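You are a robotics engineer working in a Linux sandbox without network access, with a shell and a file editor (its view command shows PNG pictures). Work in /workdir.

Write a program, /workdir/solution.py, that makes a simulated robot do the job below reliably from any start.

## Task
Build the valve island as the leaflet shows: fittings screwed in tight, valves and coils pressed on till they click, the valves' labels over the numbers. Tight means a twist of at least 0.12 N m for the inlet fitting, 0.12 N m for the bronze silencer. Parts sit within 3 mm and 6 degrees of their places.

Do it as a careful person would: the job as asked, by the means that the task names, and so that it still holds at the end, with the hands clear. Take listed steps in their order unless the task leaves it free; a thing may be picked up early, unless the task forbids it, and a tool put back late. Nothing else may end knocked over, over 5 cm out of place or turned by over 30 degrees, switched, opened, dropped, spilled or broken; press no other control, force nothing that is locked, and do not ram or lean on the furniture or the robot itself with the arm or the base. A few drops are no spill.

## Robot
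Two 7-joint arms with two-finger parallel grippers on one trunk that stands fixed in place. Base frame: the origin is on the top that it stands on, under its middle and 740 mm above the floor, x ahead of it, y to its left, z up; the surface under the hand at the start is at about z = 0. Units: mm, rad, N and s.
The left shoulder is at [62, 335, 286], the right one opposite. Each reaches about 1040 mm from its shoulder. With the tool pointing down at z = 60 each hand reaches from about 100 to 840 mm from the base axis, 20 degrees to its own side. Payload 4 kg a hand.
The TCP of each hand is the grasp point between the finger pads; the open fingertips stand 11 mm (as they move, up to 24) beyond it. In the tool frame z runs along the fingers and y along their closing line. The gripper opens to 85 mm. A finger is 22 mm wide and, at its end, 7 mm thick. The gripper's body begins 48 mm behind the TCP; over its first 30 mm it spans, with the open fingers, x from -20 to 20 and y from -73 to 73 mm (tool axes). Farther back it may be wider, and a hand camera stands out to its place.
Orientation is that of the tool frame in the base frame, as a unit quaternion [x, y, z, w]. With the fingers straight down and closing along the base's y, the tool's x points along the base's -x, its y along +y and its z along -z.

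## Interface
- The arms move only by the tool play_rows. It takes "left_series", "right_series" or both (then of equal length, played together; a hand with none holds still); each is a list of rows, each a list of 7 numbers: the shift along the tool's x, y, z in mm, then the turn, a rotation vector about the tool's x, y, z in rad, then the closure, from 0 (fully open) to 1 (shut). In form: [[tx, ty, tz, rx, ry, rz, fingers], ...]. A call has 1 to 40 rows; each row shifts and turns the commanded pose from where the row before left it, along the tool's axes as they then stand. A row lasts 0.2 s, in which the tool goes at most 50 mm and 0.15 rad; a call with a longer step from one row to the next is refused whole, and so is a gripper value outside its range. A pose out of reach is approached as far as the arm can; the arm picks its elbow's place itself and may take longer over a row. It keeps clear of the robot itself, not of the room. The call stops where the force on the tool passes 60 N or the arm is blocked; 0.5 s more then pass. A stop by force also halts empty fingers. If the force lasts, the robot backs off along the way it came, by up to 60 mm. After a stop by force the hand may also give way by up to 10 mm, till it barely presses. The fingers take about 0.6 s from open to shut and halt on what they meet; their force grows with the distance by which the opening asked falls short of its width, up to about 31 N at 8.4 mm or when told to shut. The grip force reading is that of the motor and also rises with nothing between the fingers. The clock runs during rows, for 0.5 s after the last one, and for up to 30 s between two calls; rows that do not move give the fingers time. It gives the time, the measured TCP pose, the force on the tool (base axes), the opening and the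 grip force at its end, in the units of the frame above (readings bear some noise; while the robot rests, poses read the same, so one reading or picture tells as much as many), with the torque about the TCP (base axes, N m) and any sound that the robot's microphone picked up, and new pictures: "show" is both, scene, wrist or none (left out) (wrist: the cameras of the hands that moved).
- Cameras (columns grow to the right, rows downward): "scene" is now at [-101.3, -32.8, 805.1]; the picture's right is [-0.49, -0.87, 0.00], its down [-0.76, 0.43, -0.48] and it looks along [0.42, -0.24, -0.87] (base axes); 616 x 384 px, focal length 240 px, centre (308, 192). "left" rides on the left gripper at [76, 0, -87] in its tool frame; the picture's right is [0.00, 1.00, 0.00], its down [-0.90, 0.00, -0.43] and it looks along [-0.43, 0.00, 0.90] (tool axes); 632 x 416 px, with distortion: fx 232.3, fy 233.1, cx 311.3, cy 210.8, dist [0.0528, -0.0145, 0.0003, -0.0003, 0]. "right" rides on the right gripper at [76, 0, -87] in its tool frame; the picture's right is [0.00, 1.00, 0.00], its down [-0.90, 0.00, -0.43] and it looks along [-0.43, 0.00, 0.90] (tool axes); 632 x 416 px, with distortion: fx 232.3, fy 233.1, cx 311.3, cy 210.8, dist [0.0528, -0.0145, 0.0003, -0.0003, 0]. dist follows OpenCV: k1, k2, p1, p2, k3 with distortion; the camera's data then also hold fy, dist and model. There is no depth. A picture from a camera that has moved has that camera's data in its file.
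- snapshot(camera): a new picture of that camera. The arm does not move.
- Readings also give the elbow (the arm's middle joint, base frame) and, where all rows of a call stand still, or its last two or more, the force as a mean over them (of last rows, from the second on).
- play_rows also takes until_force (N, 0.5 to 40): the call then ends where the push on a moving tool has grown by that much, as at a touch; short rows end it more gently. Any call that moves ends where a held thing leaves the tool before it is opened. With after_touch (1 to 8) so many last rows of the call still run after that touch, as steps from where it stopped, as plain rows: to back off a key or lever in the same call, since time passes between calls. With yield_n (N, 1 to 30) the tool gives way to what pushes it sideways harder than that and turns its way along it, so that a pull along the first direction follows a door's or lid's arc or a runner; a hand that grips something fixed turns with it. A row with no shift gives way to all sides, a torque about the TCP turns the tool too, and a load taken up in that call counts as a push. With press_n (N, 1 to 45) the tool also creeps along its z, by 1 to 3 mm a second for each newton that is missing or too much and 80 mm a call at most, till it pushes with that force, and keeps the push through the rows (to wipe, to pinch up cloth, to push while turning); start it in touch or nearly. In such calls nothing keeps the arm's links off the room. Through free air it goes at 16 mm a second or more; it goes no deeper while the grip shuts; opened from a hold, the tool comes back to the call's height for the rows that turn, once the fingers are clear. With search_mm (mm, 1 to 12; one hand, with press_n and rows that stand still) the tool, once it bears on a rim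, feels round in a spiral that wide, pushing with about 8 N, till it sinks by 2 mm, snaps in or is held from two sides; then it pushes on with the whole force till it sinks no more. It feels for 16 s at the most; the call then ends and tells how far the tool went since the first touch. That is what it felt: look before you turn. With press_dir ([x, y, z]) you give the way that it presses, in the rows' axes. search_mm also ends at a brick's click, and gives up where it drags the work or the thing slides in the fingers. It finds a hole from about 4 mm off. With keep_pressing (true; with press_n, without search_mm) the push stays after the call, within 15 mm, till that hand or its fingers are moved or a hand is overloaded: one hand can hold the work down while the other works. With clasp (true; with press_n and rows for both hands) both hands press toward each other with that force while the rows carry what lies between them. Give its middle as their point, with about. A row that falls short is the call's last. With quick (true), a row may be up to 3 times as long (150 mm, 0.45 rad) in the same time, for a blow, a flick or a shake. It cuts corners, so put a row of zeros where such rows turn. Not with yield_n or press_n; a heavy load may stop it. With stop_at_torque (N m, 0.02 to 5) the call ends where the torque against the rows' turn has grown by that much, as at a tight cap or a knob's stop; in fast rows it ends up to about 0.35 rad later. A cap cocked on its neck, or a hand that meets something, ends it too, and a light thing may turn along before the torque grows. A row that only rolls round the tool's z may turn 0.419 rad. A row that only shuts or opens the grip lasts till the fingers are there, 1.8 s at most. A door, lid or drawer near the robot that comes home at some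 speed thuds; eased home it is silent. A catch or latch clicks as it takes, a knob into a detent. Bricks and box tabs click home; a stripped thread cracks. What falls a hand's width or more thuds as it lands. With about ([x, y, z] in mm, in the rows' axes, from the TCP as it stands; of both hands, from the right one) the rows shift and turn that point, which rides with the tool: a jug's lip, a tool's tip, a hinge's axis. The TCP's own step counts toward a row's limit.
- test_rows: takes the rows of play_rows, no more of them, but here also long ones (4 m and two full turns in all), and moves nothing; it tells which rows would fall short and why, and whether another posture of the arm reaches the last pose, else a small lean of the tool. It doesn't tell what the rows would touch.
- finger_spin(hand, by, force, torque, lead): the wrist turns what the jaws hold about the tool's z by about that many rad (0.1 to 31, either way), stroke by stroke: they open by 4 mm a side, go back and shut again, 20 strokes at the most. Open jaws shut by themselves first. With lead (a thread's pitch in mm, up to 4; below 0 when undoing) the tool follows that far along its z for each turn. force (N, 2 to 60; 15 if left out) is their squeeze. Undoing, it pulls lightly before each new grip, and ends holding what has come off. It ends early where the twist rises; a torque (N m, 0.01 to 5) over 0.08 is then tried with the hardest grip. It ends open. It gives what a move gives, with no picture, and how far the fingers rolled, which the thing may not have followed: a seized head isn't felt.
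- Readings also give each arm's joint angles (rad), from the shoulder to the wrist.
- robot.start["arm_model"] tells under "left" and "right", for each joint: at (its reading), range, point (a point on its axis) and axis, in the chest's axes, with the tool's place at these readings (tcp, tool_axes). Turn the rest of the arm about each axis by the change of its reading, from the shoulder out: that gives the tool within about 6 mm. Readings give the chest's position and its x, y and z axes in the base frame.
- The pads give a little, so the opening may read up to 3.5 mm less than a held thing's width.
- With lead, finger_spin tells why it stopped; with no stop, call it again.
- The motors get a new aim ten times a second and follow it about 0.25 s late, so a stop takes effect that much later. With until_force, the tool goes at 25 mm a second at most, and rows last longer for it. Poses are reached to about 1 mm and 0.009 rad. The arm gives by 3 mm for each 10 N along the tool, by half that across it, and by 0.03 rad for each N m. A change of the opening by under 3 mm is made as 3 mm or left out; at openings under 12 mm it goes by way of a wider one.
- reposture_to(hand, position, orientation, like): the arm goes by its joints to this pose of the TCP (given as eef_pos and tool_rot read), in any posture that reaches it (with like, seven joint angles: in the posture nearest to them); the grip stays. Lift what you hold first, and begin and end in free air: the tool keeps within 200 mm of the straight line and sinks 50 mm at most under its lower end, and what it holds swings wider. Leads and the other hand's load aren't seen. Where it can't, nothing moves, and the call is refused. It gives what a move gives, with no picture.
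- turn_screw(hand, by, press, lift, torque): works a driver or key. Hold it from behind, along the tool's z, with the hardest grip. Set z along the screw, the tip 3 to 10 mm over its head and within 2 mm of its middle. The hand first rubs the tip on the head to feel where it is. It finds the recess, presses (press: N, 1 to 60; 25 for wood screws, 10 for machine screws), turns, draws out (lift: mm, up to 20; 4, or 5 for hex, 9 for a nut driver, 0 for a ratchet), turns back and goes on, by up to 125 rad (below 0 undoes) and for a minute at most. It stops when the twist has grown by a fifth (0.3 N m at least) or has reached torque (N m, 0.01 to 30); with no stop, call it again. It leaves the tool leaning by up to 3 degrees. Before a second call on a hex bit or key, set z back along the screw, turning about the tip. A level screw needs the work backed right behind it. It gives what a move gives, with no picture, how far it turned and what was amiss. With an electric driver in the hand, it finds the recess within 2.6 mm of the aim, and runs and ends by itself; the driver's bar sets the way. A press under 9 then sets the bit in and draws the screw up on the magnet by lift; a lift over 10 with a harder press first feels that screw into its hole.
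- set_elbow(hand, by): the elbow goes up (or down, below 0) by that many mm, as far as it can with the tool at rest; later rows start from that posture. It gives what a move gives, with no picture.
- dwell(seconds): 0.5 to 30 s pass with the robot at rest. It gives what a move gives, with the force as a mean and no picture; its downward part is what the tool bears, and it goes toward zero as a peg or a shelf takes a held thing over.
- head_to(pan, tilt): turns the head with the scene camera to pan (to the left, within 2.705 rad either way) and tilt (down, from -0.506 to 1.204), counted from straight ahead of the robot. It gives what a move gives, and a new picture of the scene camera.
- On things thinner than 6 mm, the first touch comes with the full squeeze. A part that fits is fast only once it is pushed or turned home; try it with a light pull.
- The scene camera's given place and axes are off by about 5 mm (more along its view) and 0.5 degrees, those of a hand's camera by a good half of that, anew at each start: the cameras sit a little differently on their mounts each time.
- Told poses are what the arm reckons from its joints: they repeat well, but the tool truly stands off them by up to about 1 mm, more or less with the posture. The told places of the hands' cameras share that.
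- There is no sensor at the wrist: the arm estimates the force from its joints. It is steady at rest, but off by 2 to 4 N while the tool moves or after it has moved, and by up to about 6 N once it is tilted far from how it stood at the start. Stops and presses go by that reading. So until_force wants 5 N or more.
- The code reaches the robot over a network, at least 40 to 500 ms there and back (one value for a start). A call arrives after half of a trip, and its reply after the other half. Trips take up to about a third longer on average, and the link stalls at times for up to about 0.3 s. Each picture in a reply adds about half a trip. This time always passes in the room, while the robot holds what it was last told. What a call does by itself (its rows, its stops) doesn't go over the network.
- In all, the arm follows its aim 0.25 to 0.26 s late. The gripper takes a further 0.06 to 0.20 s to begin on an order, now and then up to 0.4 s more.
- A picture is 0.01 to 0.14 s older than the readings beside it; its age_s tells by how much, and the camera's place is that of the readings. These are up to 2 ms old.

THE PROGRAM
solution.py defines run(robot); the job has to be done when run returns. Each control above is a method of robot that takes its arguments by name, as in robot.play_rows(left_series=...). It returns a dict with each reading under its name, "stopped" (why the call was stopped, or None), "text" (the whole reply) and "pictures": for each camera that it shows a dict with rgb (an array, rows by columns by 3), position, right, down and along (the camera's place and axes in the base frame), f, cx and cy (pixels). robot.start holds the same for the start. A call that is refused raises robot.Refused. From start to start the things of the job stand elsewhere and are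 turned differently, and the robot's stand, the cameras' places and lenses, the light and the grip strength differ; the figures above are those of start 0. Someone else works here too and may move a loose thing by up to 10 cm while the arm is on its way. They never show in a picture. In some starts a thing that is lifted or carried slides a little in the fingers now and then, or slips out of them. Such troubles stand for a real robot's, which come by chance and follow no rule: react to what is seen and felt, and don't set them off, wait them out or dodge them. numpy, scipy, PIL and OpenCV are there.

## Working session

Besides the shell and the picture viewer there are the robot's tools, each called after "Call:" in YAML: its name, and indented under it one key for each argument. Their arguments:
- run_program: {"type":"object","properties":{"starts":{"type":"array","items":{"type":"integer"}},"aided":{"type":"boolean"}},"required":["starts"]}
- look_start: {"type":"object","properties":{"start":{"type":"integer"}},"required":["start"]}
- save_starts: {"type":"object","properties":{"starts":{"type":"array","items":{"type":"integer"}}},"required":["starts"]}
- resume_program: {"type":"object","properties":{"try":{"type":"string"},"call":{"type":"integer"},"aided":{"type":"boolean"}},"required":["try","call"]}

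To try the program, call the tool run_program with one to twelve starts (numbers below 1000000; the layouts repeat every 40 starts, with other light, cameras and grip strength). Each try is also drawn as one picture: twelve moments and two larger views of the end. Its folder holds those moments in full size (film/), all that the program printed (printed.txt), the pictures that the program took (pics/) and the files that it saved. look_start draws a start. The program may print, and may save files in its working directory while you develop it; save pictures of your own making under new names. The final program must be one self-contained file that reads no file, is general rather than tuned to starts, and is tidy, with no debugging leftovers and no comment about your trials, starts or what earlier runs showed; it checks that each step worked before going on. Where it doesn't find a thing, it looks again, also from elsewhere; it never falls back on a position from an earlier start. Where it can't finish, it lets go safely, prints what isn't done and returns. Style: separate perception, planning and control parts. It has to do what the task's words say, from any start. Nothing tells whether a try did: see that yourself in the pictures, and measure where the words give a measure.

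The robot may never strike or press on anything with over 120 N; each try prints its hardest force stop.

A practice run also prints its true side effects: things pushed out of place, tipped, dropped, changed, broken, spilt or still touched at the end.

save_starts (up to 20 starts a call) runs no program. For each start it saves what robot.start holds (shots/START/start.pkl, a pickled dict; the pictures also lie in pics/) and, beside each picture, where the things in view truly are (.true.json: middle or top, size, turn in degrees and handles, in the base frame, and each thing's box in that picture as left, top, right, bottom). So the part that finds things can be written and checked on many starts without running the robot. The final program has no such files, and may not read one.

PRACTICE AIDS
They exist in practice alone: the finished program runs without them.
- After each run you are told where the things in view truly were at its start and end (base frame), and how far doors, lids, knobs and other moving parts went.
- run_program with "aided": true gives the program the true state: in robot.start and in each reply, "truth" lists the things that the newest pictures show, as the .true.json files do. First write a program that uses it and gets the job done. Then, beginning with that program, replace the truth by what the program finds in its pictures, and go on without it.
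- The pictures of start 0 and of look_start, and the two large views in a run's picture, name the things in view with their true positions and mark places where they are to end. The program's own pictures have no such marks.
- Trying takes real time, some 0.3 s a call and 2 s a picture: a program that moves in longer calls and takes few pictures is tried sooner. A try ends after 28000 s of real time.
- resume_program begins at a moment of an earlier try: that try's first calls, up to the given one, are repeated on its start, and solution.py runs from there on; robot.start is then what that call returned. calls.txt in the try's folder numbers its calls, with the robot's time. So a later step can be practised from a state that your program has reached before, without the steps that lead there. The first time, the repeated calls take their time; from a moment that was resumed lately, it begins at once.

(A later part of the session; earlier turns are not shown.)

```bash
cd /workdir; cat dev/p5*.py
```

```text
# ======================================================================================
# Planning
# ======================================================================================

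# --- Grasps ---------------------------------------------------------------------------

Grasp = namedtuple("Grasp", "tool width gap toll fits")
"""The tool's pose in a part's frame and the part's width there.

gap is how much wider the fingers come in, toll how much the grasp is shunned,
and fits whether the part can be fitted from it.
"""

HOVER = 65.0
STEEPEST = np.cos(66 * DEG)
WIDE_GAP, NARROW_GAP = 16, 7
HEXAGON_GRIP = THREAD + 3


def pinches(frame, leans, span, depth, width, toll=0.0, fitting=()):
    """Grasps that close along the frame's y on what reaches over a span of its z.

    The hand leans from z towards x, with its camera on either side. The pads stay within
    the span and go no further than depth beyond the axis. From the fitting leans the part can be fitted.
    """
    grasps = []
    for lean, camera in product(leans, (1, -1)):
        sine, cosine = np.sin(lean * DEG), np.cos(lean * DEG)
        approach = -X * sine - Z * cosine
        height = span[0] + 11 * abs(sine) if lean <= 90 else span[1] - 11 * sine
        tip = X * np.sign(lean) * min(11 * abs(cosine) - depth, 0) + Z * height
        tool = frame @ aim(approach, camera * np.cross(Y, -approach), tip - approach * finger_reach(width))
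        grasps.append(Grasp(tool, width, WIDE_GAP, toll + (lean / 30) ** 2 * (lean in fitting), lean in fitting))
    return grasps


def valve_grasps(stems):
    """By the sides of its body, by a stem, and from its top to its base."""
    grasps = [grasp for lean in (0, 15, -15, 30, -30)
              for grasp in pinches(np.eye(4), [lean], (15 - abs(lean) / 5, None), 11, 20, fitting=[lean])]
    for x, side in product(stems, (1, -1)):
        frame, span = shift(x) @ turn(Z, side * 90 * DEG), (VALVE_TOP + 1.5, None)
        grasps += pinches(frame, (25, 35, 45, 55, 65), span, 8, 9) + pinches(frame, (0, 78, 90), span, 8, 9, 0.5)
    for x, side in product((0, -15, -30) if len(stems) == 1 else (0,), (1, -1)):
        frame = shift(x, 0, VALVE_TOP / 2) @ turn(X, side * 90 * DEG)
        grasps += pinches(frame, (0, 25, -25, 45, -45), (-7, None), 11, 26, abs(x) / 30)
    return grasps


def coil_grasps():
    """From any side as it stands, and across its axis as it lies."""
    grasps = [grasp for roll, lean in product(range(0, 360, 30), (0, 15, 30, 45)) if lean or roll < 180
              for grasp in pinches(turn(Z, roll * DEG), [lean], (7 - lean / 12, None), 11, 22, fitting=(0, 15, 30))]
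    return grasps + pinches(np.eye(4), (55, 65, 90, 125, 145), (2, COIL_HEIGHT - 2), 9, 22, 0.5)


def fitting_grasps(head):
    """By the hexagon, and for want of room by the head, by the thread or from end to end."""
    length, head_width = head.high[0, 2], round(2 * head.low[0, 0])
    grasps = [grasp for roll, lean in product(range(0, 360, 30), (0, 15, 30)) if lean or roll < 180
              for grasp in pinches(turn(Z, roll * DEG), [lean], (HEXAGON_GRIP - lean / 15, None), 11, 23, fitting=(0,))]
    grasps += pinches(np.eye(4), (35, 45, 55, 65, 90, 125, 145), (THREAD + 1.5, 30), 9, 23)
    grasps += pinches(np.eye(4), (45, 65, 90), (22, None), 6, head_width, 1.5)
    grasps += pinches(np.eye(4), (92, 115, 135), (None, THREAD - 1), 8, 12, 2.5)
    ends = aim(X, Y, length / 2 * Z)
    return grasps + pinches(ends, (0, 15, -15, 30, -30, 45, -45), (-6, None), 11, round(length), 1.5)


@lru_cache(maxsize=None)
def grasps_of(kind):
    """The plain grasps, and for cramped places the same narrower, shallower or to one side."""
    plain = {"valve": lambda: valve_grasps(kind.stems), "coil": coil_grasps,
             "fitting": lambda: fitting_grasps(kind.shape.solids[-1])}[kind.family]()
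    shifts = [(0, 0), (0, 5)] if kind.family == "valve" else [(0, 0), (6, 0), (-6, 0)]
    return plain + [Grasp(grasp.tool @ shift(aside, 0, -back), grasp.width, NARROW_GAP,
                          grasp.toll + 2 + (abs(aside) + back) / 6, False)
                    for grasp, (aside, back) in product(plain, shifts)]


def grasp_frame(kind, T):
    """A part's pose without the roll that makes no odds: a round part lies with its x axis up."""
    if kind.family == "valve":
        return T
    return aim(T[:3, 2], Z if rest_of(T) == "lying" else X, T[:3, 3])


def regrasped(part, tool):
    """A held part's grasp as it has come out. A part that has tipped much cannot be fitted from it."""
    held, limit = inverse(part.pose) @ tool, 15 if part.kind.family == "fitting" else 40
    return part.grasp._replace(tool=held, fits=part.grasp.fits and -held[2, 2] > np.cos(limit * DEG))


# --- Free room ------------------------------------------------------------------------

def surface(solids, spacing):
    points = [point for solid in solids for point, _, _ in solid.skin(spacing)]
    points += [a + share * (b - a) for solid in solids for a, b, *_ in solid.edges()
               for share in (0, *middles(np.linalg.norm(b - a), spacing), 1)]
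    return np.unique(np.round(np.array(points) / 2), axis=0).astype(np.float32) * 2


@lru_cache(maxsize=None)
def hand_points(opening, spacing=25):
    """Points over the hand's surface, closer together on the fingertips."""
    tips = fingers(opening, [(11, (0, 7), (0, 12))])
    corners = np.vstack([ring for solid in tips for ring in (solid.low, solid.high)])
    return np.vstack([surface(hand_solids(opening) + CAMERA_BODY, spacing), surface(tips, spacing / 2), corners])


@lru_cache(maxsize=None)
def grasping_points(width, gap):
    """Points over the room that the hand takes as it comes in along its axis and shuts."""
    hand, shut = hand_points(width + gap, 12), hand_points(width, 12)
    return np.vstack([shut[shut[:, 2] > 10]] + [hand - back * Z for back in (0, HOVER / 2, HOVER)])


@lru_cache(maxsize=None)
def part_points(kind):
    return surface(kind.shape.solids, 12)


def load_points(kind, grasp):
    """Points over the hand and the part that it holds."""
    return np.vstack([hand_points(grasp.width), carry(inverse(grasp.tool), part_points(kind))])


Route = namedtuple("Route", "rise postures drop")
"""Straight up by rise, from posture to posture by the joints, and straight down by drop."""

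STANCES = [(swivel, wrist) for wrist in (1, -1) for swivel in (0, 0.35, -0.35, 0.7, -0.7)]
MARGIN, LEAST_MARGIN, LOWEST_WAY = 15, 3, 60


def sweep(start, goal):
    """How far the joint that turns most has to turn."""
    return np.abs(goal - start).max(-1)


class Room:
    """The room over the bench as one arm finds it: what it can reach, and by which way."""

    def __init__(self, arm, obstacles, things):
        self.arm, self.floors = arm, {}
        fine = draw_heights(cv2.resize(obstacles, None, fx=5, fy=5, interpolation=cv2.INTER_NEAREST), things)
        self.exact, self.close = np.uint16(fine), np.uint16(widened(fine, 1))
        self.coarse = cv2.dilate(fine, np.ones((5, 5)))[2::5, 2::5].copy()
        self.for_links = widened(self.coarse, 5) + 55

    def fits(self, tool, points, barely=False):
        points = carry(tool, points)
        return bool((points[:, 2] > map_values(self.exact if barely else self.close, points)).all())

    def low_links(self, joints):
        """For each posture, at how many points the links come too near to something."""
        axes = self.arm.forward(joints)[1]
        spans = [(axes[:, 1], axes[:, 3], (0.5, 0.65, 0.8)), (axes[:, 3], axes[:, 5], (0, 0.2, 0.4, 0.6, 0.8)),
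                 (axes[:, 5], axes[:, 6], (0, 0.3, 0.6))]
        points = np.array([a + share * (b - a) for a, b, shares in spans for share in shares])
        return (points[..., 2] < map_values(self.for_links, points)).sum(0)

    def passes(self, start, goal, points, margin=MARGIN):
        """Whether hand, load and links keep clear between two postures, or steadily get clear."""
        if margin not in self.floors:
            self.floors[margin] = np.maximum(widened(self.coarse, margin // 10) + margin, LOWEST_WAY)
        joints = np.linspace(start, goal, 2 + int(np.abs(goal - start) @ (18, 18, 14, 14, 9, 9, 4)))
        tools = np.float32(self.arm.forward(joints)[0])
        points = np.float32(points) @ tools[:, :3, :3].swapaxes(1, 2) + tools[:, None, :3, 3]
        low = (points[..., 2] < map_values(self.floors[margin], points)).sum(1) + self.low_links(joints)
        return not low[-1] and bool((np.diff(low) <= 0).all())

    def postures(self, moves):
        """For each short move (a few tool poses), the cost and the postures of its best stance."""
        count, length = moves.shape[:2]
        best, postures = np.full(count, np.inf), np.zeros((count, length, 7))
        for swivel, wrist in STANCES:
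            toll = 0.8 * swivel ** 2 + 0.6 * (wrist < 0)
            open_ = np.flatnonzero(best > toll)
            joints = self.arm.backward(moves[open_].reshape(-1, 4, 4), swivel, wrist).reshape(-1, length, 7)
            slack = np.minimum(joints - self.arm.limits[:, 0], self.arm.limits[:, 1] - joints).min(1)
            bent = np.abs(joints[..., [3, 5]]).min(1)
            cost = toll + (np.maximum(1 - slack / 0.45, 0) ** 2).sum(1) * 2 + np.maximum(1 - bent / 0.45, 0).sum(1)
            sound = (slack > 0.025).all(1) & (np.ptp(joints, axis=1) < 0.9).all(1) & (bent[:, 0] > 0.2)
            better = sound & (cost < best[open_])
            best[open_[better]], postures[open_[better]] = cost[better], joints[better]
        return best, postures

    def lifts(self, joints):
        """The heights to which the tool can go straight up, each with its posture."""
        heights = np.array([0, 40, 90, 160, 240, 330])
        tool = self.arm.forward(joints)[0][0]
        ways = self.arm.backward(np.array([raised(tool, height) for height in heights]),
                                 self.arm.swivel(joints), np.sign(joints[5]))
        ways = joints + ways - ways[0]
        sound = (sweep(ways[:-1], ways[1:]) < 0.8) & self.arm.allows(ways[1:], 0.02)
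        return [(0, joints)] + list(zip(heights[1:], ways[1:]))[:np.cumprod(sound).sum()]

    def is_open(self, joints, points, barely):
        """Whether a posture can be come to from above."""
        return any(self.passes(high, high, points, LEAST_MARGIN if barely else MARGIN) for _, high in self.lifts(joints))

    def route(self, start, goal, points, margin=MARGIN):
        """The shortest and lowest way from one posture to another, by way of high ones if need be, or None."""
        firsts, lasts = self.lifts(start), self.lifts(goal)
        vias = [(0, np.r_[via[:6], (start[6] + goal[6]) / 2]) for via in self.arm.vias]
        heights, postures = map(np.array, zip(*firsts, *vias, *lasts))
        tolls = 0.004 * self.arm.forward(postures)[0][:, 2, 3] + 0.3 * (heights > 0)
        starts, ends = np.arange(len(firsts)), np.arange(len(postures))[-len(lasts):]

        @lru_cache(maxsize=None)
        def passes(a, b):
            return self.passes(postures[a], postures[b], points, margin)

        tolls[starts] += [3 * (not passes(k, k)) for k in starts]
        costs = sweep(postures[:, None], postures) + 0.5 + tolls[:, None] + tolls
        costs[:, starts] = costs[ends] = costs[:, [k for k in ends if not passes(k, k)]] = np.inf
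        for _ in range(200):
            totals, before, _ = dijkstra(costs, indices=starts, min_only=True, return_predecessors=True)
            way = [ends[totals[ends].argmin()]]
            if np.isinf(totals[way[0]]):
                break
            while before[way[0]] >= 0:
                way.insert(0, before[way[0]])
            blocked = [(a, b) for a, b in zip(way, way[1:]) if not passes(a, b)]
            if not blocked:
                return Route(heights[way[0]], postures[way], heights[way[-1]])
            for a, b in blocked:
                costs[a if passes(b, b) else slice(None), b] = np.inf
        return None


# --- What to do next ------------------------------------------------------------------

Trip = namedtuple("Trip", "hand tool posture points load")
"""Where a hand is to go, with points over all that it moves, and the part that it carries."""
Stage = namedtuple("Stage", "seat places tolls")
"""The poses among which a part may be put next, each with a cost of its own."""
Offer = namedtuple("Offer", "cost hand grasp postures")
Transfer = namedtuple("Transfer", "cost hand grasp seat place pick_postures put_postures")

YAWS = [turn(Z, yaw * DEG) for yaw in range(0, 360, 30)]
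SLIGHT_TILT = 3 * DEG


def near_moves(tools):
    """Each tool pose with the poses behind it and above it from which it is come to."""
    return np.stack([tools, tools @ shift(z=-HOVER), shift(z=HOVER) @ tools], 1)


def is_steep(tools):
    return -tools[..., 2, 2] > STEEPEST


def in_rack(place):
    return rest_of(place) == "upright" and 1 < place[2, 3] < RACK_TOP


class Planner:
    """Chooses hands, grasps, places and ways, for the bench and the arms as they stand.

    busy is the hand at work; the other one waits in its parked posture.
    """

    def __init__(self, arms, bench, joints, busy):
        self.arms, self.bench, self.joints, self.busy = arms, bench, joints, busy
        self.obstacles, self.rooms = bench.obstacles(), {}

    def after(self, hand, posture):
        """The planner for when that hand has come to that posture."""
        later = copy(self)
        later.joints, later.busy = {**self.joints, hand: posture}, hand
        return later

    def room(self, hand, without=None):
        if (hand, without) not in self.rooms:
            other = next(name for name in HANDS if name != hand)
            posture = self.joints[other] if self.busy is None else self.arms[other].parked(self.joints[other])
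            things = self.bench.things(without) + self.bench.robot_body + self.arms[other].outline(posture, 0)
            self.rooms[hand, without] = Room(self.arms[hand], self.obstacles, things)
        return self.rooms[hand, without]

    def effort(self, hand, postures):
        """The cost of getting to these postures, with that of a change of hands."""
        return 0.25 * sweep(self.joints[hand], postures) + 1.2 * (hand != self.busy)

    def route(self, trip, margin=MARGIN):
        return self.room(trip.hand, trip.load).route(self.joints[trip.hand], trip.posture, trip.points, margin)

    def parking(self, hand):
        posture = self.arms[hand].parked(self.joints[hand])
        return Trip(hand, self.arms[hand].forward(posture)[0][0], posture, hand_points(FULL_OPENING), None)

    def look(self, target, far, facing=None, shun=()):
        """A trip that brings a camera about that far from the target, or None.

        It looks from the side that the target is facing, if given, and not from the sides to shun.
        """
        ray, tools, tolls = unit(HAND_CAMERA[:3, 2] - 0.17 * HAND_CAMERA[:3, 1]), [], []
        for yaw, lean, further in product(YAWS, (0, -20, 20, -35), (1, 1.2, 1.45)):
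            T = yaw @ aim(-Z, X) @ turn(Y, lean * DEG)
            back = -T[:3, :3] @ ray
            if facing is None or back @ facing > 0.5:
                tools.append(shift(*(target + back * far * further - carry(T, HAND_CAMERA[:3, 3]))) @ T)
                tolls.append(abs(lean) / 40 + 5 * (further - 1) + 3 * sum(back @ side > 0.95 for side in shun))
        points, trials = hand_points(FULL_OPENING), []
        for hand in HANDS:
            costs, postures = self.room(hand).postures(np.array(tools)[:, None])
            costs += tolls + self.effort(hand, postures[:, 0])
            trials += [(costs[k], Trip(hand, tools[k], postures[k, 0], points, None))
                       for k in np.flatnonzero(np.isfinite(costs))]

        def sees(trip):
            room, eye = self.room(trip.hand), carry(trip.tool, HAND_CAMERA[:3, 3])
            line = np.linspace(target + 45 * unit(eye - target), eye, 40)
            line = line[map_values(self.bench.seen, line)]
            return room.fits(np.eye(4), line) and room.passes(trip.posture, trip.posture, points)

        trips = (trip for _, trip in sorted(trials, key=lambda trial: trial[0]))
        return next(filter(self.route, islice(filter(sees, trips), 6)), None)

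    def spots(self, part, away):
        """Well seen places on the bare mat with room for a part, and how cramped each is."""
        bench = self.bench
        taken = footprint(bench.things(part) + bench.robot_body, 0) | (self.obstacles > 0)
        free = bench.bare & bench.searched_area() & (bench.sharpness < SHARP) & ~taken & ~around(part.middle, away)
        room = cv2.distanceTransform(np.uint8(free), cv2.DIST_L2, 5) * CELL
        least, spots = part.kind.shape.radius + 12, []
        worth = np.minimum(room, least + 40) - 0.04 * np.linalg.norm(CELLS - bench.manifold[:3, 3], axis=-1)
        worth[room < least] = -np.inf
        while len(spots) < 20 and np.isfinite(worth.max()):
            cell = np.unravel_index(worth.argmax(), MAP_SIZE)
            spots.append((CELLS[cell], max(1 - (room[cell] - least) / 40, 0)))
            worth[around(CELLS[cell], 90)] = -np.inf
        return spots

    def stages(self, part, seat, away=0):
        """The part's seat, if given, then the places where it may stand, then those where it may lie."""
        kind, bench, stages = part.kind, self.bench, []
        goal = bench.manifold @ seat.place if seat else part.pose
        if seat:
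            places = [(goal @ yaw, 0.0) for yaw in YAWS[:1 if kind.family == "valve" else None]]
            if kind.family == "fitting":
                places += [(goal @ turn(side[:3, 0], SLIGHT_TILT) @ yaw, 3.0) for side, yaw in product(YAWS, YAWS[::3])]
            stages.append(Stage(seat, *map(np.array, zip(*places))))
        spots = self.spots(part, away)
        for rest in ("upright", "lying"):
            places = [(shift(*spot) @ yaw @ grasp_frame(kind, resting),
                       cramped + 0.002 * np.linalg.norm(spot - goal[:3, 3]))
                      for resting in kind.rests if rest_of(resting) == rest
                      for (spot, cramped), yaw in product(spots, YAWS)]
            if rest == "upright" and kind.family == "fitting":
                places += [(hole @ yaw, -3.0) for hole, yaw in product(bench.rack_places(), YAWS)]
            if places:
                stages.append(Stage(None, *map(np.array, zip(*places))))
        return stages

    def admits(self, part, hand, grasp, place, postures, gap):
        """Whether hand and arm have room at a place of the part, with the fingers that much wider.

        On the manifold, the fingertips that hold a valve go into the gaps between the stations.
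        """
        room, tool, barely = self.room(hand, part), place @ grasp.tool, grasp.gap == NARROW_GAP
        between = part.kind.family == "valve" and grasp.fits and abs(place[2, 3] - DECK) < 3
        return (room.fits(raised(tool, 14 * between), grasping_points(grasp.width, gap), barely)
                and not room.low_links(postures).any()
                and room.is_open(postures[1], hand_points(grasp.width + gap), barely))

    def is_vacant(self, part, place):
        """Whether no other loose part lies at a place, and the mat is bare if it is on the bench."""
        points = carry(place, part_points(part.kind))
        others = [other for other in self.bench.loose() if other is not part and distance(other.pose, place) < 130]
        return (all(other.kind.shape.depth(carry(inverse(other.pose), points)).min() > 4 for other in others)
                and (points[:, 2].min() > 2.5 or map_values(self.bench.bare, points).all()))

    def offers(self, part, start, stage):
        """The best grasps by which a part can be taken from a pose and might be put at a stage."""
        frame, grasps, offers = grasp_frame(part.kind, start), grasps_of(part.kind), []
        tools = frame @ np.array([grasp.tool for grasp in grasps])
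        ups = np.unique(stage.places[:, 2, :3].round(2), axis=0)
        steep = is_steep(tools) & (-ups @ frame[:3, :3].T @ tools[:, :3, 2].T > STEEPEST).any(0)
        chosen = [k for k in np.flatnonzero(steep) if grasps[k].fits or not stage.seat]
        grasps, tools = [grasps[k] for k in chosen], tools[chosen]
        for hand in HANDS if chosen else ():
            costs, postures = self.room(hand, part).postures(near_moves(tools))
            costs += self.effort(hand, postures[:, 1]) + 1.5 * (1 + tools[:, 2, 2])
            costs += [grasp.toll + 1.5 * part.failures[hand, id(grasp)] for grasp in grasps]
            sound = (Offer(costs[k], hand, grasps[k], postures[k]) for k in np.argsort(costs) if np.isfinite(costs[k])
                     and self.admits(part, hand, grasps[k], frame, postures[k], grasps[k].gap))
            offers += islice(sound, 8 if stage.seat else 6)
        return offers

    def transfers(self, part, offers, stage):
        """The transfers to a stage for which there is reach and room, the cheapest first."""
        trials = []
        for cost, hand, grasp, here in offers:
            tools = stage.places @ grasp.tool
            steep = np.flatnonzero(is_steep(tools) & (grasp.fits or not stage.seat))
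            costs, postures = self.room(hand, part).postures(near_moves(tools[steep]))
            costs += cost + stage.tolls[steep] + 0.25 * sweep(here[2], postures[:, 2]) + 1.5 * (1 + tools[steep, 2, 2])
            trials += [Transfer(total, hand, grasp, stage.seat, stage.places[k], here, there)
                       for total, k, there in zip(costs, steep, postures) if np.isfinite(total)]
        for transfer in sorted(trials, key=lambda trial: trial.cost)[:600]:
            if self.has_room(part, transfer):
                yield transfer

    def has_room(self, part, transfer):
        _, hand, grasp, _, place, _, postures = transfer
        return self.admits(part, hand, grasp, place, postures, NARROW_GAP) and self.is_vacant(part, place)

    def cheapest(self, part, offers, stages):
        """The cheapest transfer to the last stage, counting the way on through the others, or None."""
        found, tried = [], []
        for transfer in self.transfers(part, offers, stages[-1]):
            cost, hand, grasp, _, place, here, there = transfer
            frame = grasp_frame(part.kind, place)
            if len(stages) > 1 and any(np.allclose(frame, other) for other in tried):
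                continue
            tried.append(frame)
            if len(stages) > 1:
                later = self.after(hand, there[1])
                onward = later.cheapest(part, later.offers(part, place, stages[-2]), stages[:-1])
                cost += onward.cost if onward else np.inf
            if np.isfinite(cost) and self.room(hand, part).route(here[2], there[2], load_points(part.kind, grasp)):
                found.append(transfer._replace(cost=cost))
            if len(found) > 3 * (len(stages) == 2) or len(tried) > 24:
                break
        return min(found, key=lambda transfer: transfer.cost, default=None)

    def transfer(self, part, stages):
        """The transfer that brings a part to the earliest stage that it can, or None."""
        options = (self.cheapest(part, self.offers(part, part.pose, stages[k]), stages[:k + 1])
                   for k in range(len(stages)))
        return next(filter(None, options), None)

    def delivery(self, part, stages):
        """Where a part in the hand goes: as far as can be, else anywhere; None if nowhere."""
        offers = [Offer(0.0, part.hand, part.grasp, np.tile(self.joints[part.hand], (3, 1)))]
        choices = [stages[:k + 1] for k in range(len(stages))] + [[stage] for stage in stages[1:]]
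        return next(filter(None, (self.cheapest(part, offers, chosen) for chosen in choices)), None)

    def clearing(self, part):
        """A loose neighbour of a hemmed-in part, with stages further off and a transfer there."""
        neighbours = sorted((other for other in self.bench.loose() if other is not part),
                            key=lambda other: np.linalg.norm(other.middle - part.middle))
        for other in neighbours:
            if np.linalg.norm(other.middle - part.middle) < 130:
                for stage in self.stages(other, None, away=150):
                    transfer = self.transfer(other, [stage])
                    if transfer:
                        return other, [stage], transfer
        return None
```

```bash
cd /workdir; cat dev/p6*.py
```

```text
# ======================================================================================
# Control
# ======================================================================================

class Setback(Exception):
    """A step did not go as planned; the job goes on from what is then seen."""


class Refusal(Setback):
    """The robot refused a call and did not move."""


class Stuck(Exception):
    """The job cannot be finished."""


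class Rig:
    """The robot's controls, with its newest readings and the poses last asked of its hands."""

    def __init__(self, robot):
        self.robot, self.state, self.sounds = robot, robot.start, []
        chest = pose(np.array(self.state["chest axes"]).T, self.state["chest position"])
        self.arms = {hand: Arm(self.state["arm_model"][hand], chest) for hand in HANDS}
        self.aims = {hand: self.tool(hand) for hand in HANDS}
        self.closures = dict.fromkeys(HANDS, 0.0)

    def tool(self, hand):
        return pose(Rotation.from_quat(self.state[hand + "_tool_rot"]).as_matrix(), self.state[hand + "_eef_pos"])

    def height(self, hand):
        return self.state[hand + "_eef_pos"][2]

    def joints(self, hand):
        return np.array(self.state[hand + "_joint angles"])

    def width(self, hand):
        return float(np.clip(self.state[hand + "_width"], 0, FULL_OPENING))

    def clicked(self):
        return any(word in str(sound) for sound in self.sounds for word in ("snap", "click"))

    def call(self, control, **arguments):
        try:
            reply = getattr(self.robot, control)(**arguments)
        except self.robot.Refused as refusal:
            raise Refusal(f"{control} was refused: {refusal}") from None
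        self.state = {**self.state, "stopped": None, **reply}
        self.sounds += [reply["heard"]] if "heard" in reply else []
        return reply

    def picture(self, camera):
        return self.call("snapshot", camera=camera)["pictures"][camera]

    def turn_head(self, pan):
        return self.call("head_to", pan=pan, tilt=self.state["head pan, tilt"][1])["pictures"]["scene"]

    def arrive(self, hand, goal):
        """Notes where the hand is now aimed; returns whether that is the goal."""
        tool = self.tool(hand)
        there = not self.state["stopped"] and distance(tool, goal) < 5 and angle_between(tool, goal) < 0.04
        self.aims[hand] = goal if there else tool
        return there

    def slide(self, hand, goal, step=40.0, **options):
        """Moves the tool straight towards a pose, by that many mm a row; returns whether it got there."""
        start = self.aims[hand]
        count = int(max(distance(start, goal) / step, angle_between(start, goal) / 0.12)) + 1
        way = [blend(start, goal, k / count) for k in range(count + 1)]
        rows = [[*(inverse(a) @ b)[:3, 3].tolist(), *rotation_between(a, b).tolist(), self.closures[hand]]
                for a, b in zip(way, way[1:])]
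        for first in range(0, count, 40):
            self.call("play_rows", **{hand + "_series": rows[first:first + 40]}, **options)
            if not self.arrive(hand, way[min(first + 40, count)]):
                return False
        return True

    def glide(self, hand, goal, step=40.0):
        """Moves the tool straight to a pose, with a second go if it fell short and nothing stopped it."""
        if not (self.slide(hand, goal, step) or not self.state["stopped"] and self.slide(hand, goal, step)):
            raise Setback(f"the {hand} hand fell short: {self.state['stopped'] or 'out of reach'}")

    def feel(self, hand, goal):
        """Moves gently towards a pose until the hand bears on something; returns how far it fell short."""
        for _ in range(4):
            before = self.tool(hand)
            if self.slide(hand, goal, 4, until_force=7) or distance(self.tool(hand), before) < 1.5:
                break
        return distance(self.tool(hand), goal)

    def stay(self, hand, count=1, **options):
        return self.call("play_rows", **{hand + "_series": [[0.0] * 6 + [self.closures[hand]]] * count}, **options)

    def grip(self, hand, opening):
        closure = 1 - min(opening / FULL_OPENING, 1.0)
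        if closure != self.closures[hand]:
            self.closures[hand] = closure
            self.stay(hand)

    def swing(self, hand, start, goal, tool=None):
        """Goes from posture to posture by the joints, in halves where the robot won't go in one."""
        tools = self.arms[hand].forward(np.linspace(start, goal, 13))[0]
        way = tools[:, :3, 3]
        stray = np.linalg.norm(way - np.linspace(way[0], way[-1], 13), axis=1).max()
        if stray < 130 and way[:, 2].min() > min(way[0, 2], way[-1, 2]) - 25:
            try:
                return self.reposture(hand, goal, tools[-1] if tool is None else tool)
            except Refusal:
                if sweep(start, goal) < 1:
                    raise
        self.swing(hand, start, (start + goal) / 2)
        self.swing(hand, (start + goal) / 2, goal, tool)

    def reposture(self, hand, goal, tool):
        self.call("reposture_to", hand=hand, position=tool[:3, 3].tolist(),
                  orientation=Rotation.from_matrix(tool[:3, :3]).as_quat().tolist(), like=goal.tolist())
        if not self.arrive(hand, tool) or np.abs(self.joints(hand) - goal)[[3, 5]].max() > 0.5:
            raise Setback(f"the {hand} arm did not reach its posture: {self.state['stopped']}")

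    def follow(self, hand, route, tool):
        """Takes a hand along a route that ends at that tool pose."""
        rise, postures, drop = route
        if rise:
            self.glide(hand, raised(self.aims[hand], rise))
        for k in range(1, len(postures)):
            self.swing(hand, postures[k - 1], postures[k], raised(tool, drop) if k == len(postures) - 1 else None)
        if drop:
            self.glide(hand, tool)

    def press(self, hand, force, search=None):
        """Pushes straight down and eases off, feeling round for the hole if a search width is given."""
        down = (-self.aims[hand][2, :3]).tolist()
        if search:
            self.stay(hand, 6, press_n=force, press_dir=down, search_mm=search)
        else:
            self.stay(hand, 6, press_n=force, press_dir=down)
            self.stay(hand, 5, press_n=3, press_dir=down)
        self.aims[hand] = self.tool(hand)

    def spin(self, hand, torque, lead):
        """Screws the held thing in and ends open; returns whether it came to that torque."""
        reply = self.call("finger_spin", hand=hand, by=31, force=25, torque=torque, lead=lead)
        self.aims[hand], self.closures[hand] = self.tool(hand), 1 - self.width(hand) / FULL_OPENING
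        return "torque asked for" in (reply["stopped"] or "")
```

```bash
cd /workdir; cat dev/p7*.py; cat dev/z_debug.py
```

```text
# ======================================================================================
# The job
# ======================================================================================

class Pilot:
    """Gets the arms about, one at a time."""

    def __init__(self, rig, bench):
        self.rig, self.bench, self.busy = rig, bench, None

    def planner(self):
        return Planner(self.rig.arms, self.bench, {hand: self.rig.joints(hand) for hand in HANDS}, self.busy)

    def drive(self, trip):
        """Makes a trip, with more room if the robot refuses the way, and with less if there is none."""
        for margin in (MARGIN, 50, 100, LEAST_MARGIN):
            route = self.planner().route(trip, margin)
            if route:
                with suppress(Refusal):
                    return self.rig.follow(trip.hand, route, trip.tool)
        raise Setback(f"no way was found for the {trip.hand} arm")

    def park(self, hand):
        self.drive(self.planner().parking(hand))

    def travel(self, trip):
        if self.busy not in (None, trip.hand):
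            self.park(self.busy)
        self.busy = trip.hand
        self.drive(trip)


class Scout:
    """Takes pictures where they are wanted and keeps the bench up to date."""

    def __init__(self, rig, bench, pilot):
        self.rig, self.bench, self.pilot, self.scene_mat = rig, bench, pilot, None
        self.cameras = {hand: HandCamera() for hand in HANDS}
        for hand in HANDS:
            self.cameras[hand].learn(rig.state["pictures"][hand], rig.width(hand))

    def robot_outline(self, looking=None):
        """The robot's shapes, but for the hand that is looking."""
        return self.bench.robot_body + [link for hand, arm in self.rig.arms.items() for link
                                        in arm.outline(self.rig.joints(hand), 12)[:3 if hand == looking else None]]

    def scene_view(self, picture):
        view = View(picture, told_camera(picture), self.robot_outline(), self.bench.things(), self.scene_mat)
        self.scene_mat = view.mat
        self.bench.carve(view)
        return view

    def glance(self):
        """Sees from the head whether anything big has been moved."""
        self.scene_view(self.rig.picture("scene"))

    def hand_view(self, hand):
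        """A new picture from a hand, and that hand's pose as it was taken."""
        picture, camera, width = self.rig.picture(hand), self.cameras[hand], self.rig.width(hand)
        camera.learn(picture, width)
        tool = told_camera(picture) @ inverse(HAND_CAMERA)
        tool[:3, 3] = self.rig.tool(hand)[:3, 3]
        robot = [(hand_outline(round(width)), tool)] + self.robot_outline(hand)
        view = View(picture, tool @ camera.place, robot, self.bench.things(), camera.mat)
        camera.mat = view.mat
        return view, tool

    def view_after(self, trip):
        if not trip:
            raise Setback("no place was found to look from")
        self.pilot.travel(trip)
        self.rig.grip(trip.hand, FULL_OPENING)
        return self.hand_view(trip.hand)[0]

    def look(self, target, far, **wishes):
        return self.view_after(self.pilot.planner().look(target, far, **wishes))

    def find_manifold(self):
        """Clears the head's view, finds the manifold roughly from there and exactly from a hand."""
        bench = self.bench
        self.scene_view(self.rig.state["pictures"]["scene"])
        for hand in HANDS:
            self.pilot.park(hand)
        self.pilot.busy = "right"
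        for pan in (self.rig.state["head pan, tilt"][0], 0.0, 0.6, -0.6):
            rough, score = find_block(self.scene_view(self.rig.turn_head(pan)), MANIFOLD, (300, 0), 550)
            if score < 0.4:
                continue
            bench.manifold, target, sides = rough, carry(rough, DECK * Z), []
            self.scene_view(self.rig.turn_head(bearing(target + 300 * X)))
            for _ in range(3):
                view = self.look(target, 250, shun=sides)
                sides.append(unit(view.eye - target))
                fitted, support = fit_block(view, MANIFOLD, find_block(view, MANIFOLD, target, 30)[0])
                if support > 0.45:
                    bench.manifold = fitted
                    return bench.absorb(view)
            bench.manifold = None
        raise Setback("the manifold was not found")

    def scan(self, area, far, done):
        """Looks at an area of the bench, from the manifold outward, until done or all of it is seen."""
        bench, wanted, failures = self.bench, far / 182, 0
        nearness = np.exp(-np.linalg.norm(CELLS - bench.manifold[:3, 3], axis=-1) / 250)
        for _ in range(30):
            unseen = np.float32(area() & (bench.sharpness > wanted))
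            if done() or unseen.sum() < 4 or failures > 5:
                return
            worth = cv2.GaussianBlur(unseen, (0, 0), 0.025 * far) * unseen * nearness
            target = CELLS[np.unravel_index(worth.argmax(), MAP_SIZE)]
            try:
                bench.absorb(self.look(target + 10 * Z, far))
            except Setback:
                failures += 1
            bench.sharpness[around(target, 50) & (bench.sharpness > wanted)] = wanted

    def survey(self):
        """Looks wherever something unknown lies, until the rack and all the parts are known."""
        bench = self.bench

        def done():
            return bench.rack is not None and not bench.missing() and not bench.unsure()

        for area, far in ((bench.sighted_strays, 300), (bench.sighted_strays, 200), (bench.unexplained, 300)):
            self.scan(area, far, done)

    def search(self, kind):
        """Looks for a loose part of a kind: first where something unknown lies, then everywhere."""
        bench = self.bench
        for _ in range(2):
            for area, far in ((bench.sighted_strays, 300), (bench.unexplained, 300), (bench.strays, 200),
                              (bench.searched_area, 300), (bench.searched_area, 200)):
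                self.scan(area, far, lambda: bench.loose(kind))
            if bench.loose(kind):
                return
            bench.sharpness[:] = np.inf
            self.glance()
        raise Stuck(f"no {kind.name} was found")

    def read_label(self, part):
        """Looks at whichever end of a valve is easier to see."""
        planner = self.pilot.planner()
        trips = [planner.look(carry(part.pose, (41 * end, 0, 17)), 170, facing=end * part.pose[:3, 0])
                 for end in (-1, 1)]
        part.label_looks += 1
        self.bench.absorb(self.view_after(min(filter(None, trips), default=None,
                                              key=lambda trip: planner.effort(trip.hand, trip.posture))))


ENTRY = {"valve": PIN_HEIGHT, "coil": STEM_TOP - VALVE_TOP, "fitting": THREAD}
PRESS_FORCES = (32, 43)
TORQUE, PITCH = 0.2, 1.5
ATTEMPTS = 24


class Fitter:
    """Takes parts, carries them, and puts them down or fastens them."""

    def __init__(self, rig, bench, pilot, scout):
        self.rig, self.bench, self.pilot, self.scout = rig, bench, pilot, scout

    def holds(self, part):
        return abs(self.rig.width(part.hand) - part.grasp.width) < 3.5

    def check_hold(self, part):
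        if not self.holds(part):
            raise Setback(f"the {part.kind.name} is not between the fingers")

    def take(self, part, transfer):
        """Picks a part up after a last look at it."""
        hand, grasp, rig, bench = transfer.hand, transfer.grasp, self.rig, self.bench
        planned, opening = grasp_frame(part.kind, part.pose) @ grasp.tool, grasp.width + grasp.gap
        rig.grip(hand, opening)
        self.pilot.travel(Trip(hand, planned @ shift(z=-HOVER), transfer.pick_postures[1], hand_points(opening), None))
        part.scale = np.inf
        if part not in bench.absorb(self.scout.hand_view(hand)[0]):
            bench.forget(part)
            raise Setback(f"the {part.kind.name} is not where it was")
        frame = grasp_frame(part.kind, part.pose)
        tool = frame @ grasp.tool
        if (distance(tool, planned) > 15 or angle_between(tool, planned) > 0.3
                or not self.pilot.planner().admits(part, hand, grasp, frame, transfer.pick_postures, grasp.gap)):
            raise Setback(f"the {part.kind.name} wants another grasp")
        rig.glide(hand, tool @ shift(z=-48))
        if rig.feel(hand, tool) > 3:
            raise Setback(f"the fingers met something by the {part.kind.name}")
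        rig.grip(hand, 0)
        offset = carry(inverse(tool), rig.tool(hand)[:3, 3]) * (1, 0, 1)
        part.hand, part.grasp = hand, grasp._replace(tool=grasp.tool @ shift(*offset))
        self.check_hold(part)
        bench.lift(part)
        rig.glide(hand, raised(tool, HOVER), 20)

    def deliver(self, part, stages):
        """Carries the held part as far through the stages as can be, and puts it there."""
        hand, kind = part.hand, part.kind
        for _ in range(4):
            transfer = self.pilot.planner().delivery(part, stages)
            if not transfer:
                break
            self.pilot.travel(Trip(hand, raised(transfer.place @ part.grasp.tool, HOVER), transfer.put_postures[2],
                                   load_points(kind, part.grasp), part))
            self.check_hold(part)
            part.pose = self.rig.tool(hand) @ inverse(part.grasp.tool)
            view, tool = self.scout.hand_view(hand)
            part.pose = tool @ locate_in_hand(view, kind, tool, inverse(part.grasp.tool))
            turned = part.read_label(view)
            part.grasp = regrasped(part, tool)
            self.bench.absorb(view)
            transfer = transfer._replace(grasp=part.grasp, place=self.exact_place(view, transfer))
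            if not turned and (part.grasp.fits or not transfer.seat) and self.pilot.planner().has_room(part, transfer):
                return self.put(part, transfer.place, transfer.seat)
        raise Setback(f"no place was found for the {kind.name}")

    def exact_place(self, view, transfer):
        bench = self.bench
        if transfer.seat:
            return locate_seat(view, bench, MANIFOLD) @ inverse(bench.manifold) @ transfer.place
        if in_rack(transfer.place):
            return locate_seat(view, bench, RACK) @ inverse(bench.rack) @ transfer.place
        return transfer.place

    def put(self, part, place, seat):
        """Lowers the held part to a place, fastens it if that is its seat, lets go and looks."""
        hand, rig, kind = part.hand, self.rig, part.kind
        tool = place @ part.grasp.tool
        entry = ENTRY[kind.family] if seat or in_rack(place) else 0.0
        rig.glide(hand, raised(tool, HOVER - 12))
        rig.glide(hand, raised(tool, entry + 14), 15)
        rig.sounds.clear()
        gap = rig.feel(hand, raised(tool, -2)) - 2
        self.check_hold(part)
        if entry and kind.family != "valve" and gap > entry - 2.5:
            rig.press(hand, 10, search=4)
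            if rig.height(hand) - tool[2, 3] > entry - 1.5:
                raise Setback(f"the {kind.name} did not go in")
        if seat and (self.screw_in(part, place) if kind.family == "fitting" else self.press_on(part, tool)):
            part.seat, place = seat, self.bench.manifold @ seat.place
        self.let_go(part, place)
        view = self.scout.hand_view(hand)[0]
        if part.seat and Sighting(view, kind, place).paint < 0.3:
            part.seat = None
        if part not in self.bench.absorb(view) and not part.seat:
            raise Setback(f"the {kind.name} does not sit as it was put")

    def press_on(self, part, tool):
        """Presses the held part home until it clicks."""
        rig = self.rig
        for force in PRESS_FORCES:
            on_rim = rig.height(part.hand) - tool[2, 3] > ENTRY[part.kind.family] - 2.5
            rig.press(part.hand, force, search=4 if on_rim else None)
            if rig.clicked():
                return True
            self.check_hold(part)
        raise Setback(f"the {part.kind.name} did not click")

    def screw_in(self, part, place):
        """Centres the hand on the fitting that it has put in its port and turns it; returns whether it is tight."""
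        hand, rig, tool = part.hand, self.rig, self.rig.tool(part.hand)
        foot, axis = carry(tool, inverse(part.grasp.tool)[:3, 3]), place[:3, 2]
        rig.grip(hand, part.grasp.width + NARROW_GAP)
        rig.glide(hand, aim(-axis, tool[:3, 0], foot + axis * (HEXAGON_GRIP + finger_reach(part.grasp.width))), 4)
        return any(rig.spin(hand, TORQUE, PITCH) for _ in range(4))

    def let_go(self, part, place):
        hand, rig = part.hand, self.rig
        rig.grip(hand, max(rig.width(hand), part.grasp.width + NARROW_GAP))
        part.hand, part.pose, part.scale = None, place, np.inf
        rig.glide(hand, rig.aims[hand] @ shift(z=-HOVER), 22)

    def recover(self):
        """After a setback: gets the hand clear, and looks where a part has left it."""
        rig, hand, part = self.rig, self.pilot.busy, self.bench.held()
        if part and self.holds(part):
            rig.slide(hand, raised(rig.aims[hand], max(130 - rig.height(hand), 0)), 20)
            return
        if part:
            part.hand, part.pose = None, rig.tool(hand)
            self.bench.forget(part)
        if rig.closures[hand] == 1:
            rig.grip(hand, rig.width(hand) + WIDE_GAP)
        if rig.height(hand) < 100:
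            rig.slide(hand, rig.aims[hand] @ shift(z=-50), 20)
        self.bench.absorb(self.scout.hand_view(hand)[0])

    def put_away(self):
        """Sets a part that is still held down on the bench, or failing that on what is under it."""
        part = self.bench.held()
        if part:
            with suppress(Setback):
                self.deliver(part, self.pilot.planner().stages(part, None))
        if part and part.hand:
            self.rig.feel(part.hand, raised(self.rig.aims[part.hand], -self.rig.height(part.hand)))
            self.let_go(part, self.rig.tool(part.hand) @ inverse(part.grasp.tool))


class Job:
    """Looks, plans and moves in turn until every seat has its part."""

    def __init__(self, robot):
        self.rig = Rig(robot)
        self.bench = Bench([(MAST, np.eye(4))] + [(COLUMN, shift(*arm.foot)) for arm in self.rig.arms.values()])
        self.pilot = Pilot(self.rig, self.bench)
        self.scout = Scout(self.rig, self.bench, self.pilot)
        self.fitter = Fitter(self.rig, self.bench, self.pilot, self.scout)

    def move(self, part, stages, transfer):
        try:
            self.fitter.take(part, transfer)
            self.fitter.deliver(part, stages)
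        except Setback:
            part.failures[transfer.hand, id(transfer.grasp)] += 1
            raise

    def advance(self, seat):
        """Brings a part a step nearer to a seat, or makes room for that."""
        bench, held = self.bench, self.bench.held()
        if held:
            held.failures["delivery"] += 1
            again = held.kind is seat.kind and held.failures["delivery"] % 2
            return self.fitter.deliver(held, self.pilot.planner().stages(held, seat if again else None))
        self.scout.glance()
        if not bench.loose(seat.kind):
            self.scout.search(seat.kind)
        planner, tool = self.pilot.planner(), self.rig.tool(self.pilot.busy)
        parts = sorted(bench.loose(seat.kind), key=lambda part: (
            part.failures.total() // 2, rest_of(part.pose) != "upright", distance(part.pose, tool)))
        for part in parts:
            stages = planner.stages(part, seat)
            transfer = planner.transfer(part, stages)
            if transfer and transfer.seat and part.label < 0.9 and part.label_looks < 2:
                return self.scout.read_label(part)
            if transfer:
                return self.move(part, stages, transfer)
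        errand = next(filter(None, map(planner.clearing, parts)), None)
        if errand:
            return self.move(*errand)
        bench.absorb(self.scout.look(parts[0].middle, 200))
        raise Setback(f"no {seat.kind.name} can be brought to its seat")

    def fill(self, seat):
        for _ in range(ATTEMPTS):
            try:
                self.advance(seat)
            except Setback as setback:
                print("Setback:", setback)
                with suppress(Setback):
                    self.fitter.recover()
            if self.bench.is_filled(seat):
                return print(f"The {seat.name} is fitted.")
        raise Stuck(f"too many setbacks with the {seat.name}")

    def build(self):
        self.scout.find_manifold()
        self.scout.survey()
        for seat in SEATS:
            self.fill(seat)

    def finish(self):
        """Leaves the hands empty and clear of the work."""
        with suppress(Setback):
            self.fitter.put_away()
        with suppress(Setback):
            self.pilot.park(self.pilot.busy or "right")


def run(robot):
    job = Job(robot)
    try:
        job.build()
    except (Setback, Stuck) as reason:
        print("Gave up:", reason)
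    job.finish()
    undone = [seat.name for seat in SEATS if not job.bench.is_filled(seat)]
    print("Not done: " + ", ".join(undone) if undone else "The valve island is built.")


# ---- development only ----
import pickle, time, os
np.set_printoptions(precision=1,suppress=True,linewidth=200)
_START=int(os.getcwd().split('start')[-1]) if 'start' in os.getcwd() else 0
_LOG=open('log.txt','w',buffering=1); _N=[0]; _JOB=[None]; _print=print
def log(*a): _print(*a,file=_LOG)
def print(*a):
    log('>>',*a)
    if str(a[0]).startswith(('Gave','The valve island')): _print(' '.join(map(str,a))[:110])
def _pp(T): return '%s z%s x%.0f'%(T[:3,3],np.round(T[:3,2],2).tolist(),bearing(T[:3,0])/DEG)
_call=Rig.call
def call(self,control,**k):
    h=k.get('hand') or k.get('camera') or ('left' if 'left_series' in k else 'right')
    try: r=_call(self,control,**k)
    except Refusal as e:
        log('  REFUSED',h,str(e)[:200],self.state[h+'_eef_pos'],self.joints(h).round(2).tolist(),np.round(k.get('position',0)).tolist(),np.round(k.get('like',0),2).tolist()); raise
    _N[0]+=1
    ex={a:b for a,b in r.items() if not a.startswith(('right joints','left joints','left_','right_','chest','head','time','text','stopped','pictures','truth','hardest','stops so'))}
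    opt={a:b for a,b in k.items() if a in('until_force','press_n','search_mm','torque')}
    if control not in('snapshot','head_to') and h in HANDS: log(' ',_N[0],'%.0f'%r['time'],control[:4],h[0],np.array(r[h+'_eef_pos']),'w',r[h+'_width'],'F',r[h+'_contact_force'],*([opt] if opt else []),*([r['stopped'][:130]] if r['stopped'] else []),*([ex] if ex else []),*([r[h+'_joint angles'][6]] if control=='finger_spin' else []))
    return r
Rig.call=call
def _dump(b): return dict(manifold=b.manifold,rack=b.rack,ceiling=b.ceiling.astype(np.uint16),bare=b.bare,seen=b.seen,sharp=b.sharpness.astype(np.float16),
        parts=[(p.kind.name,p.pose,p.seat and p.seat.name,p.hand,p.label,p.scale) for p in b.parts],merits=[p.merit for p in b.parts],grasp=b.held() and tuple(b.held().grasp))
_hv=Scout.hand_view
def hand_view(self,hand):
    v,tool=_hv(self,hand); st=self.rig.state; pic=dict(st['pictures'][hand]); pic['rgb']=cv2.imencode('.png',np.ascontiguousarray(pic['rgb'][...,:3]))[1]
    pickle.dump(dict(pic=pic,hand=hand,tool=tool,camera=v.camera,mat=v.known_mat,width=self.rig.width(hand),joints={h:self.rig.joints(h) for h in HANDS},truth=st.get('truth'),**_dump(self.bench)),open('v%04d.pkl'%_N[0],'wb'))
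    log(' ',_N[0],'view',hand[0],v.eye,'cpu %.0f'%time.process_time())
    return v,tool
Scout.hand_view=hand_view
def _wrap(cls,name,before=None,after=None):
    f=getattr(cls,name)
    def g(*a,**k):
        if before: before(*a,**k)
        r=f(*a,**k)
        if after: after(r,*a,**k)
        return r
    setattr(cls,name,g)
_wrap(Fitter,'take',lambda j,p,t: log('TAKE',p.kind.name,_pp(p.pose),t.hand,'tool',_pp(grasp_frame(p.kind,p.pose)@t.grasp.tool),'w',t.grasp.width,t.grasp.gap,'->','seat' if t.seat else rest_of(t.place),t.place[:3,3],'label %.1f'%p.label,'cpu %.0f'%time.process_time()))
_wrap(Fitter,'put',lambda j,p,pl,s: log('PUT',p.kind.name,_pp(pl),'tool',_pp(pl@p.grasp.tool),s and s.name))
_wrap(Bench,'discover',after=lambda r,b,v,d: (r or d) and log('    found',[(p.kind.name,rest_of(p.pose)[0],p.middle[:2].round().tolist(),round(float(p.merit),2)) for p in r],'doubted',[(p.kind.name,p.middle[:2].round().tolist()) for p in d]))
_wrap(Bench,'forget',lambda b,p: log('    forget',p.kind.name,p.middle))
_wrap(Fitter,'exact_place',after=lambda r,j,v,t: log('    place off',r[:3,3]-t.place[:3,3]))
_wrap(Scout,'survey',after=lambda r,s: (pickle.dump(_dump(s.bench),open('bench.pkl','wb')),log('SURVEY missing',[k.name for k in s.bench.missing()],'rack',s.bench.rack is not None,'t',s.rig.state['time'])))
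_lih=locate_in_hand
def locate_in_hand(view,kind,tool,held):
    T=_lih(view,kind,tool,held); D=T@inverse(held); s=Sighting(view,kind,tool@T)
    log('    in hand',carry(D,(0,0,12))-(0,0,12),rotation_between(np.eye(4),D)/DEG,'paint %.2f edge %.2f share %.2f'%(s.paint,s.edge,s.share)); return T
_wrap(Job,'__init__',after=lambda r,j,robot: _JOB.__setitem__(0,j))
_run=run
def run(robot):
    try: _run(robot)
    finally: log('END cpu %.0f'%time.process_time())
if _START//1000==1: SEATS[:]=[SEATS[k] for k in (3,4,9,10,11)]
if _START//1000==2: SEATS[:]=[SEATS[k] for k in (1,)]
if _START//1000==3: SEATS[:]=SEATS[3:]
if _START//1000==4: SEATS[:]=[]
```

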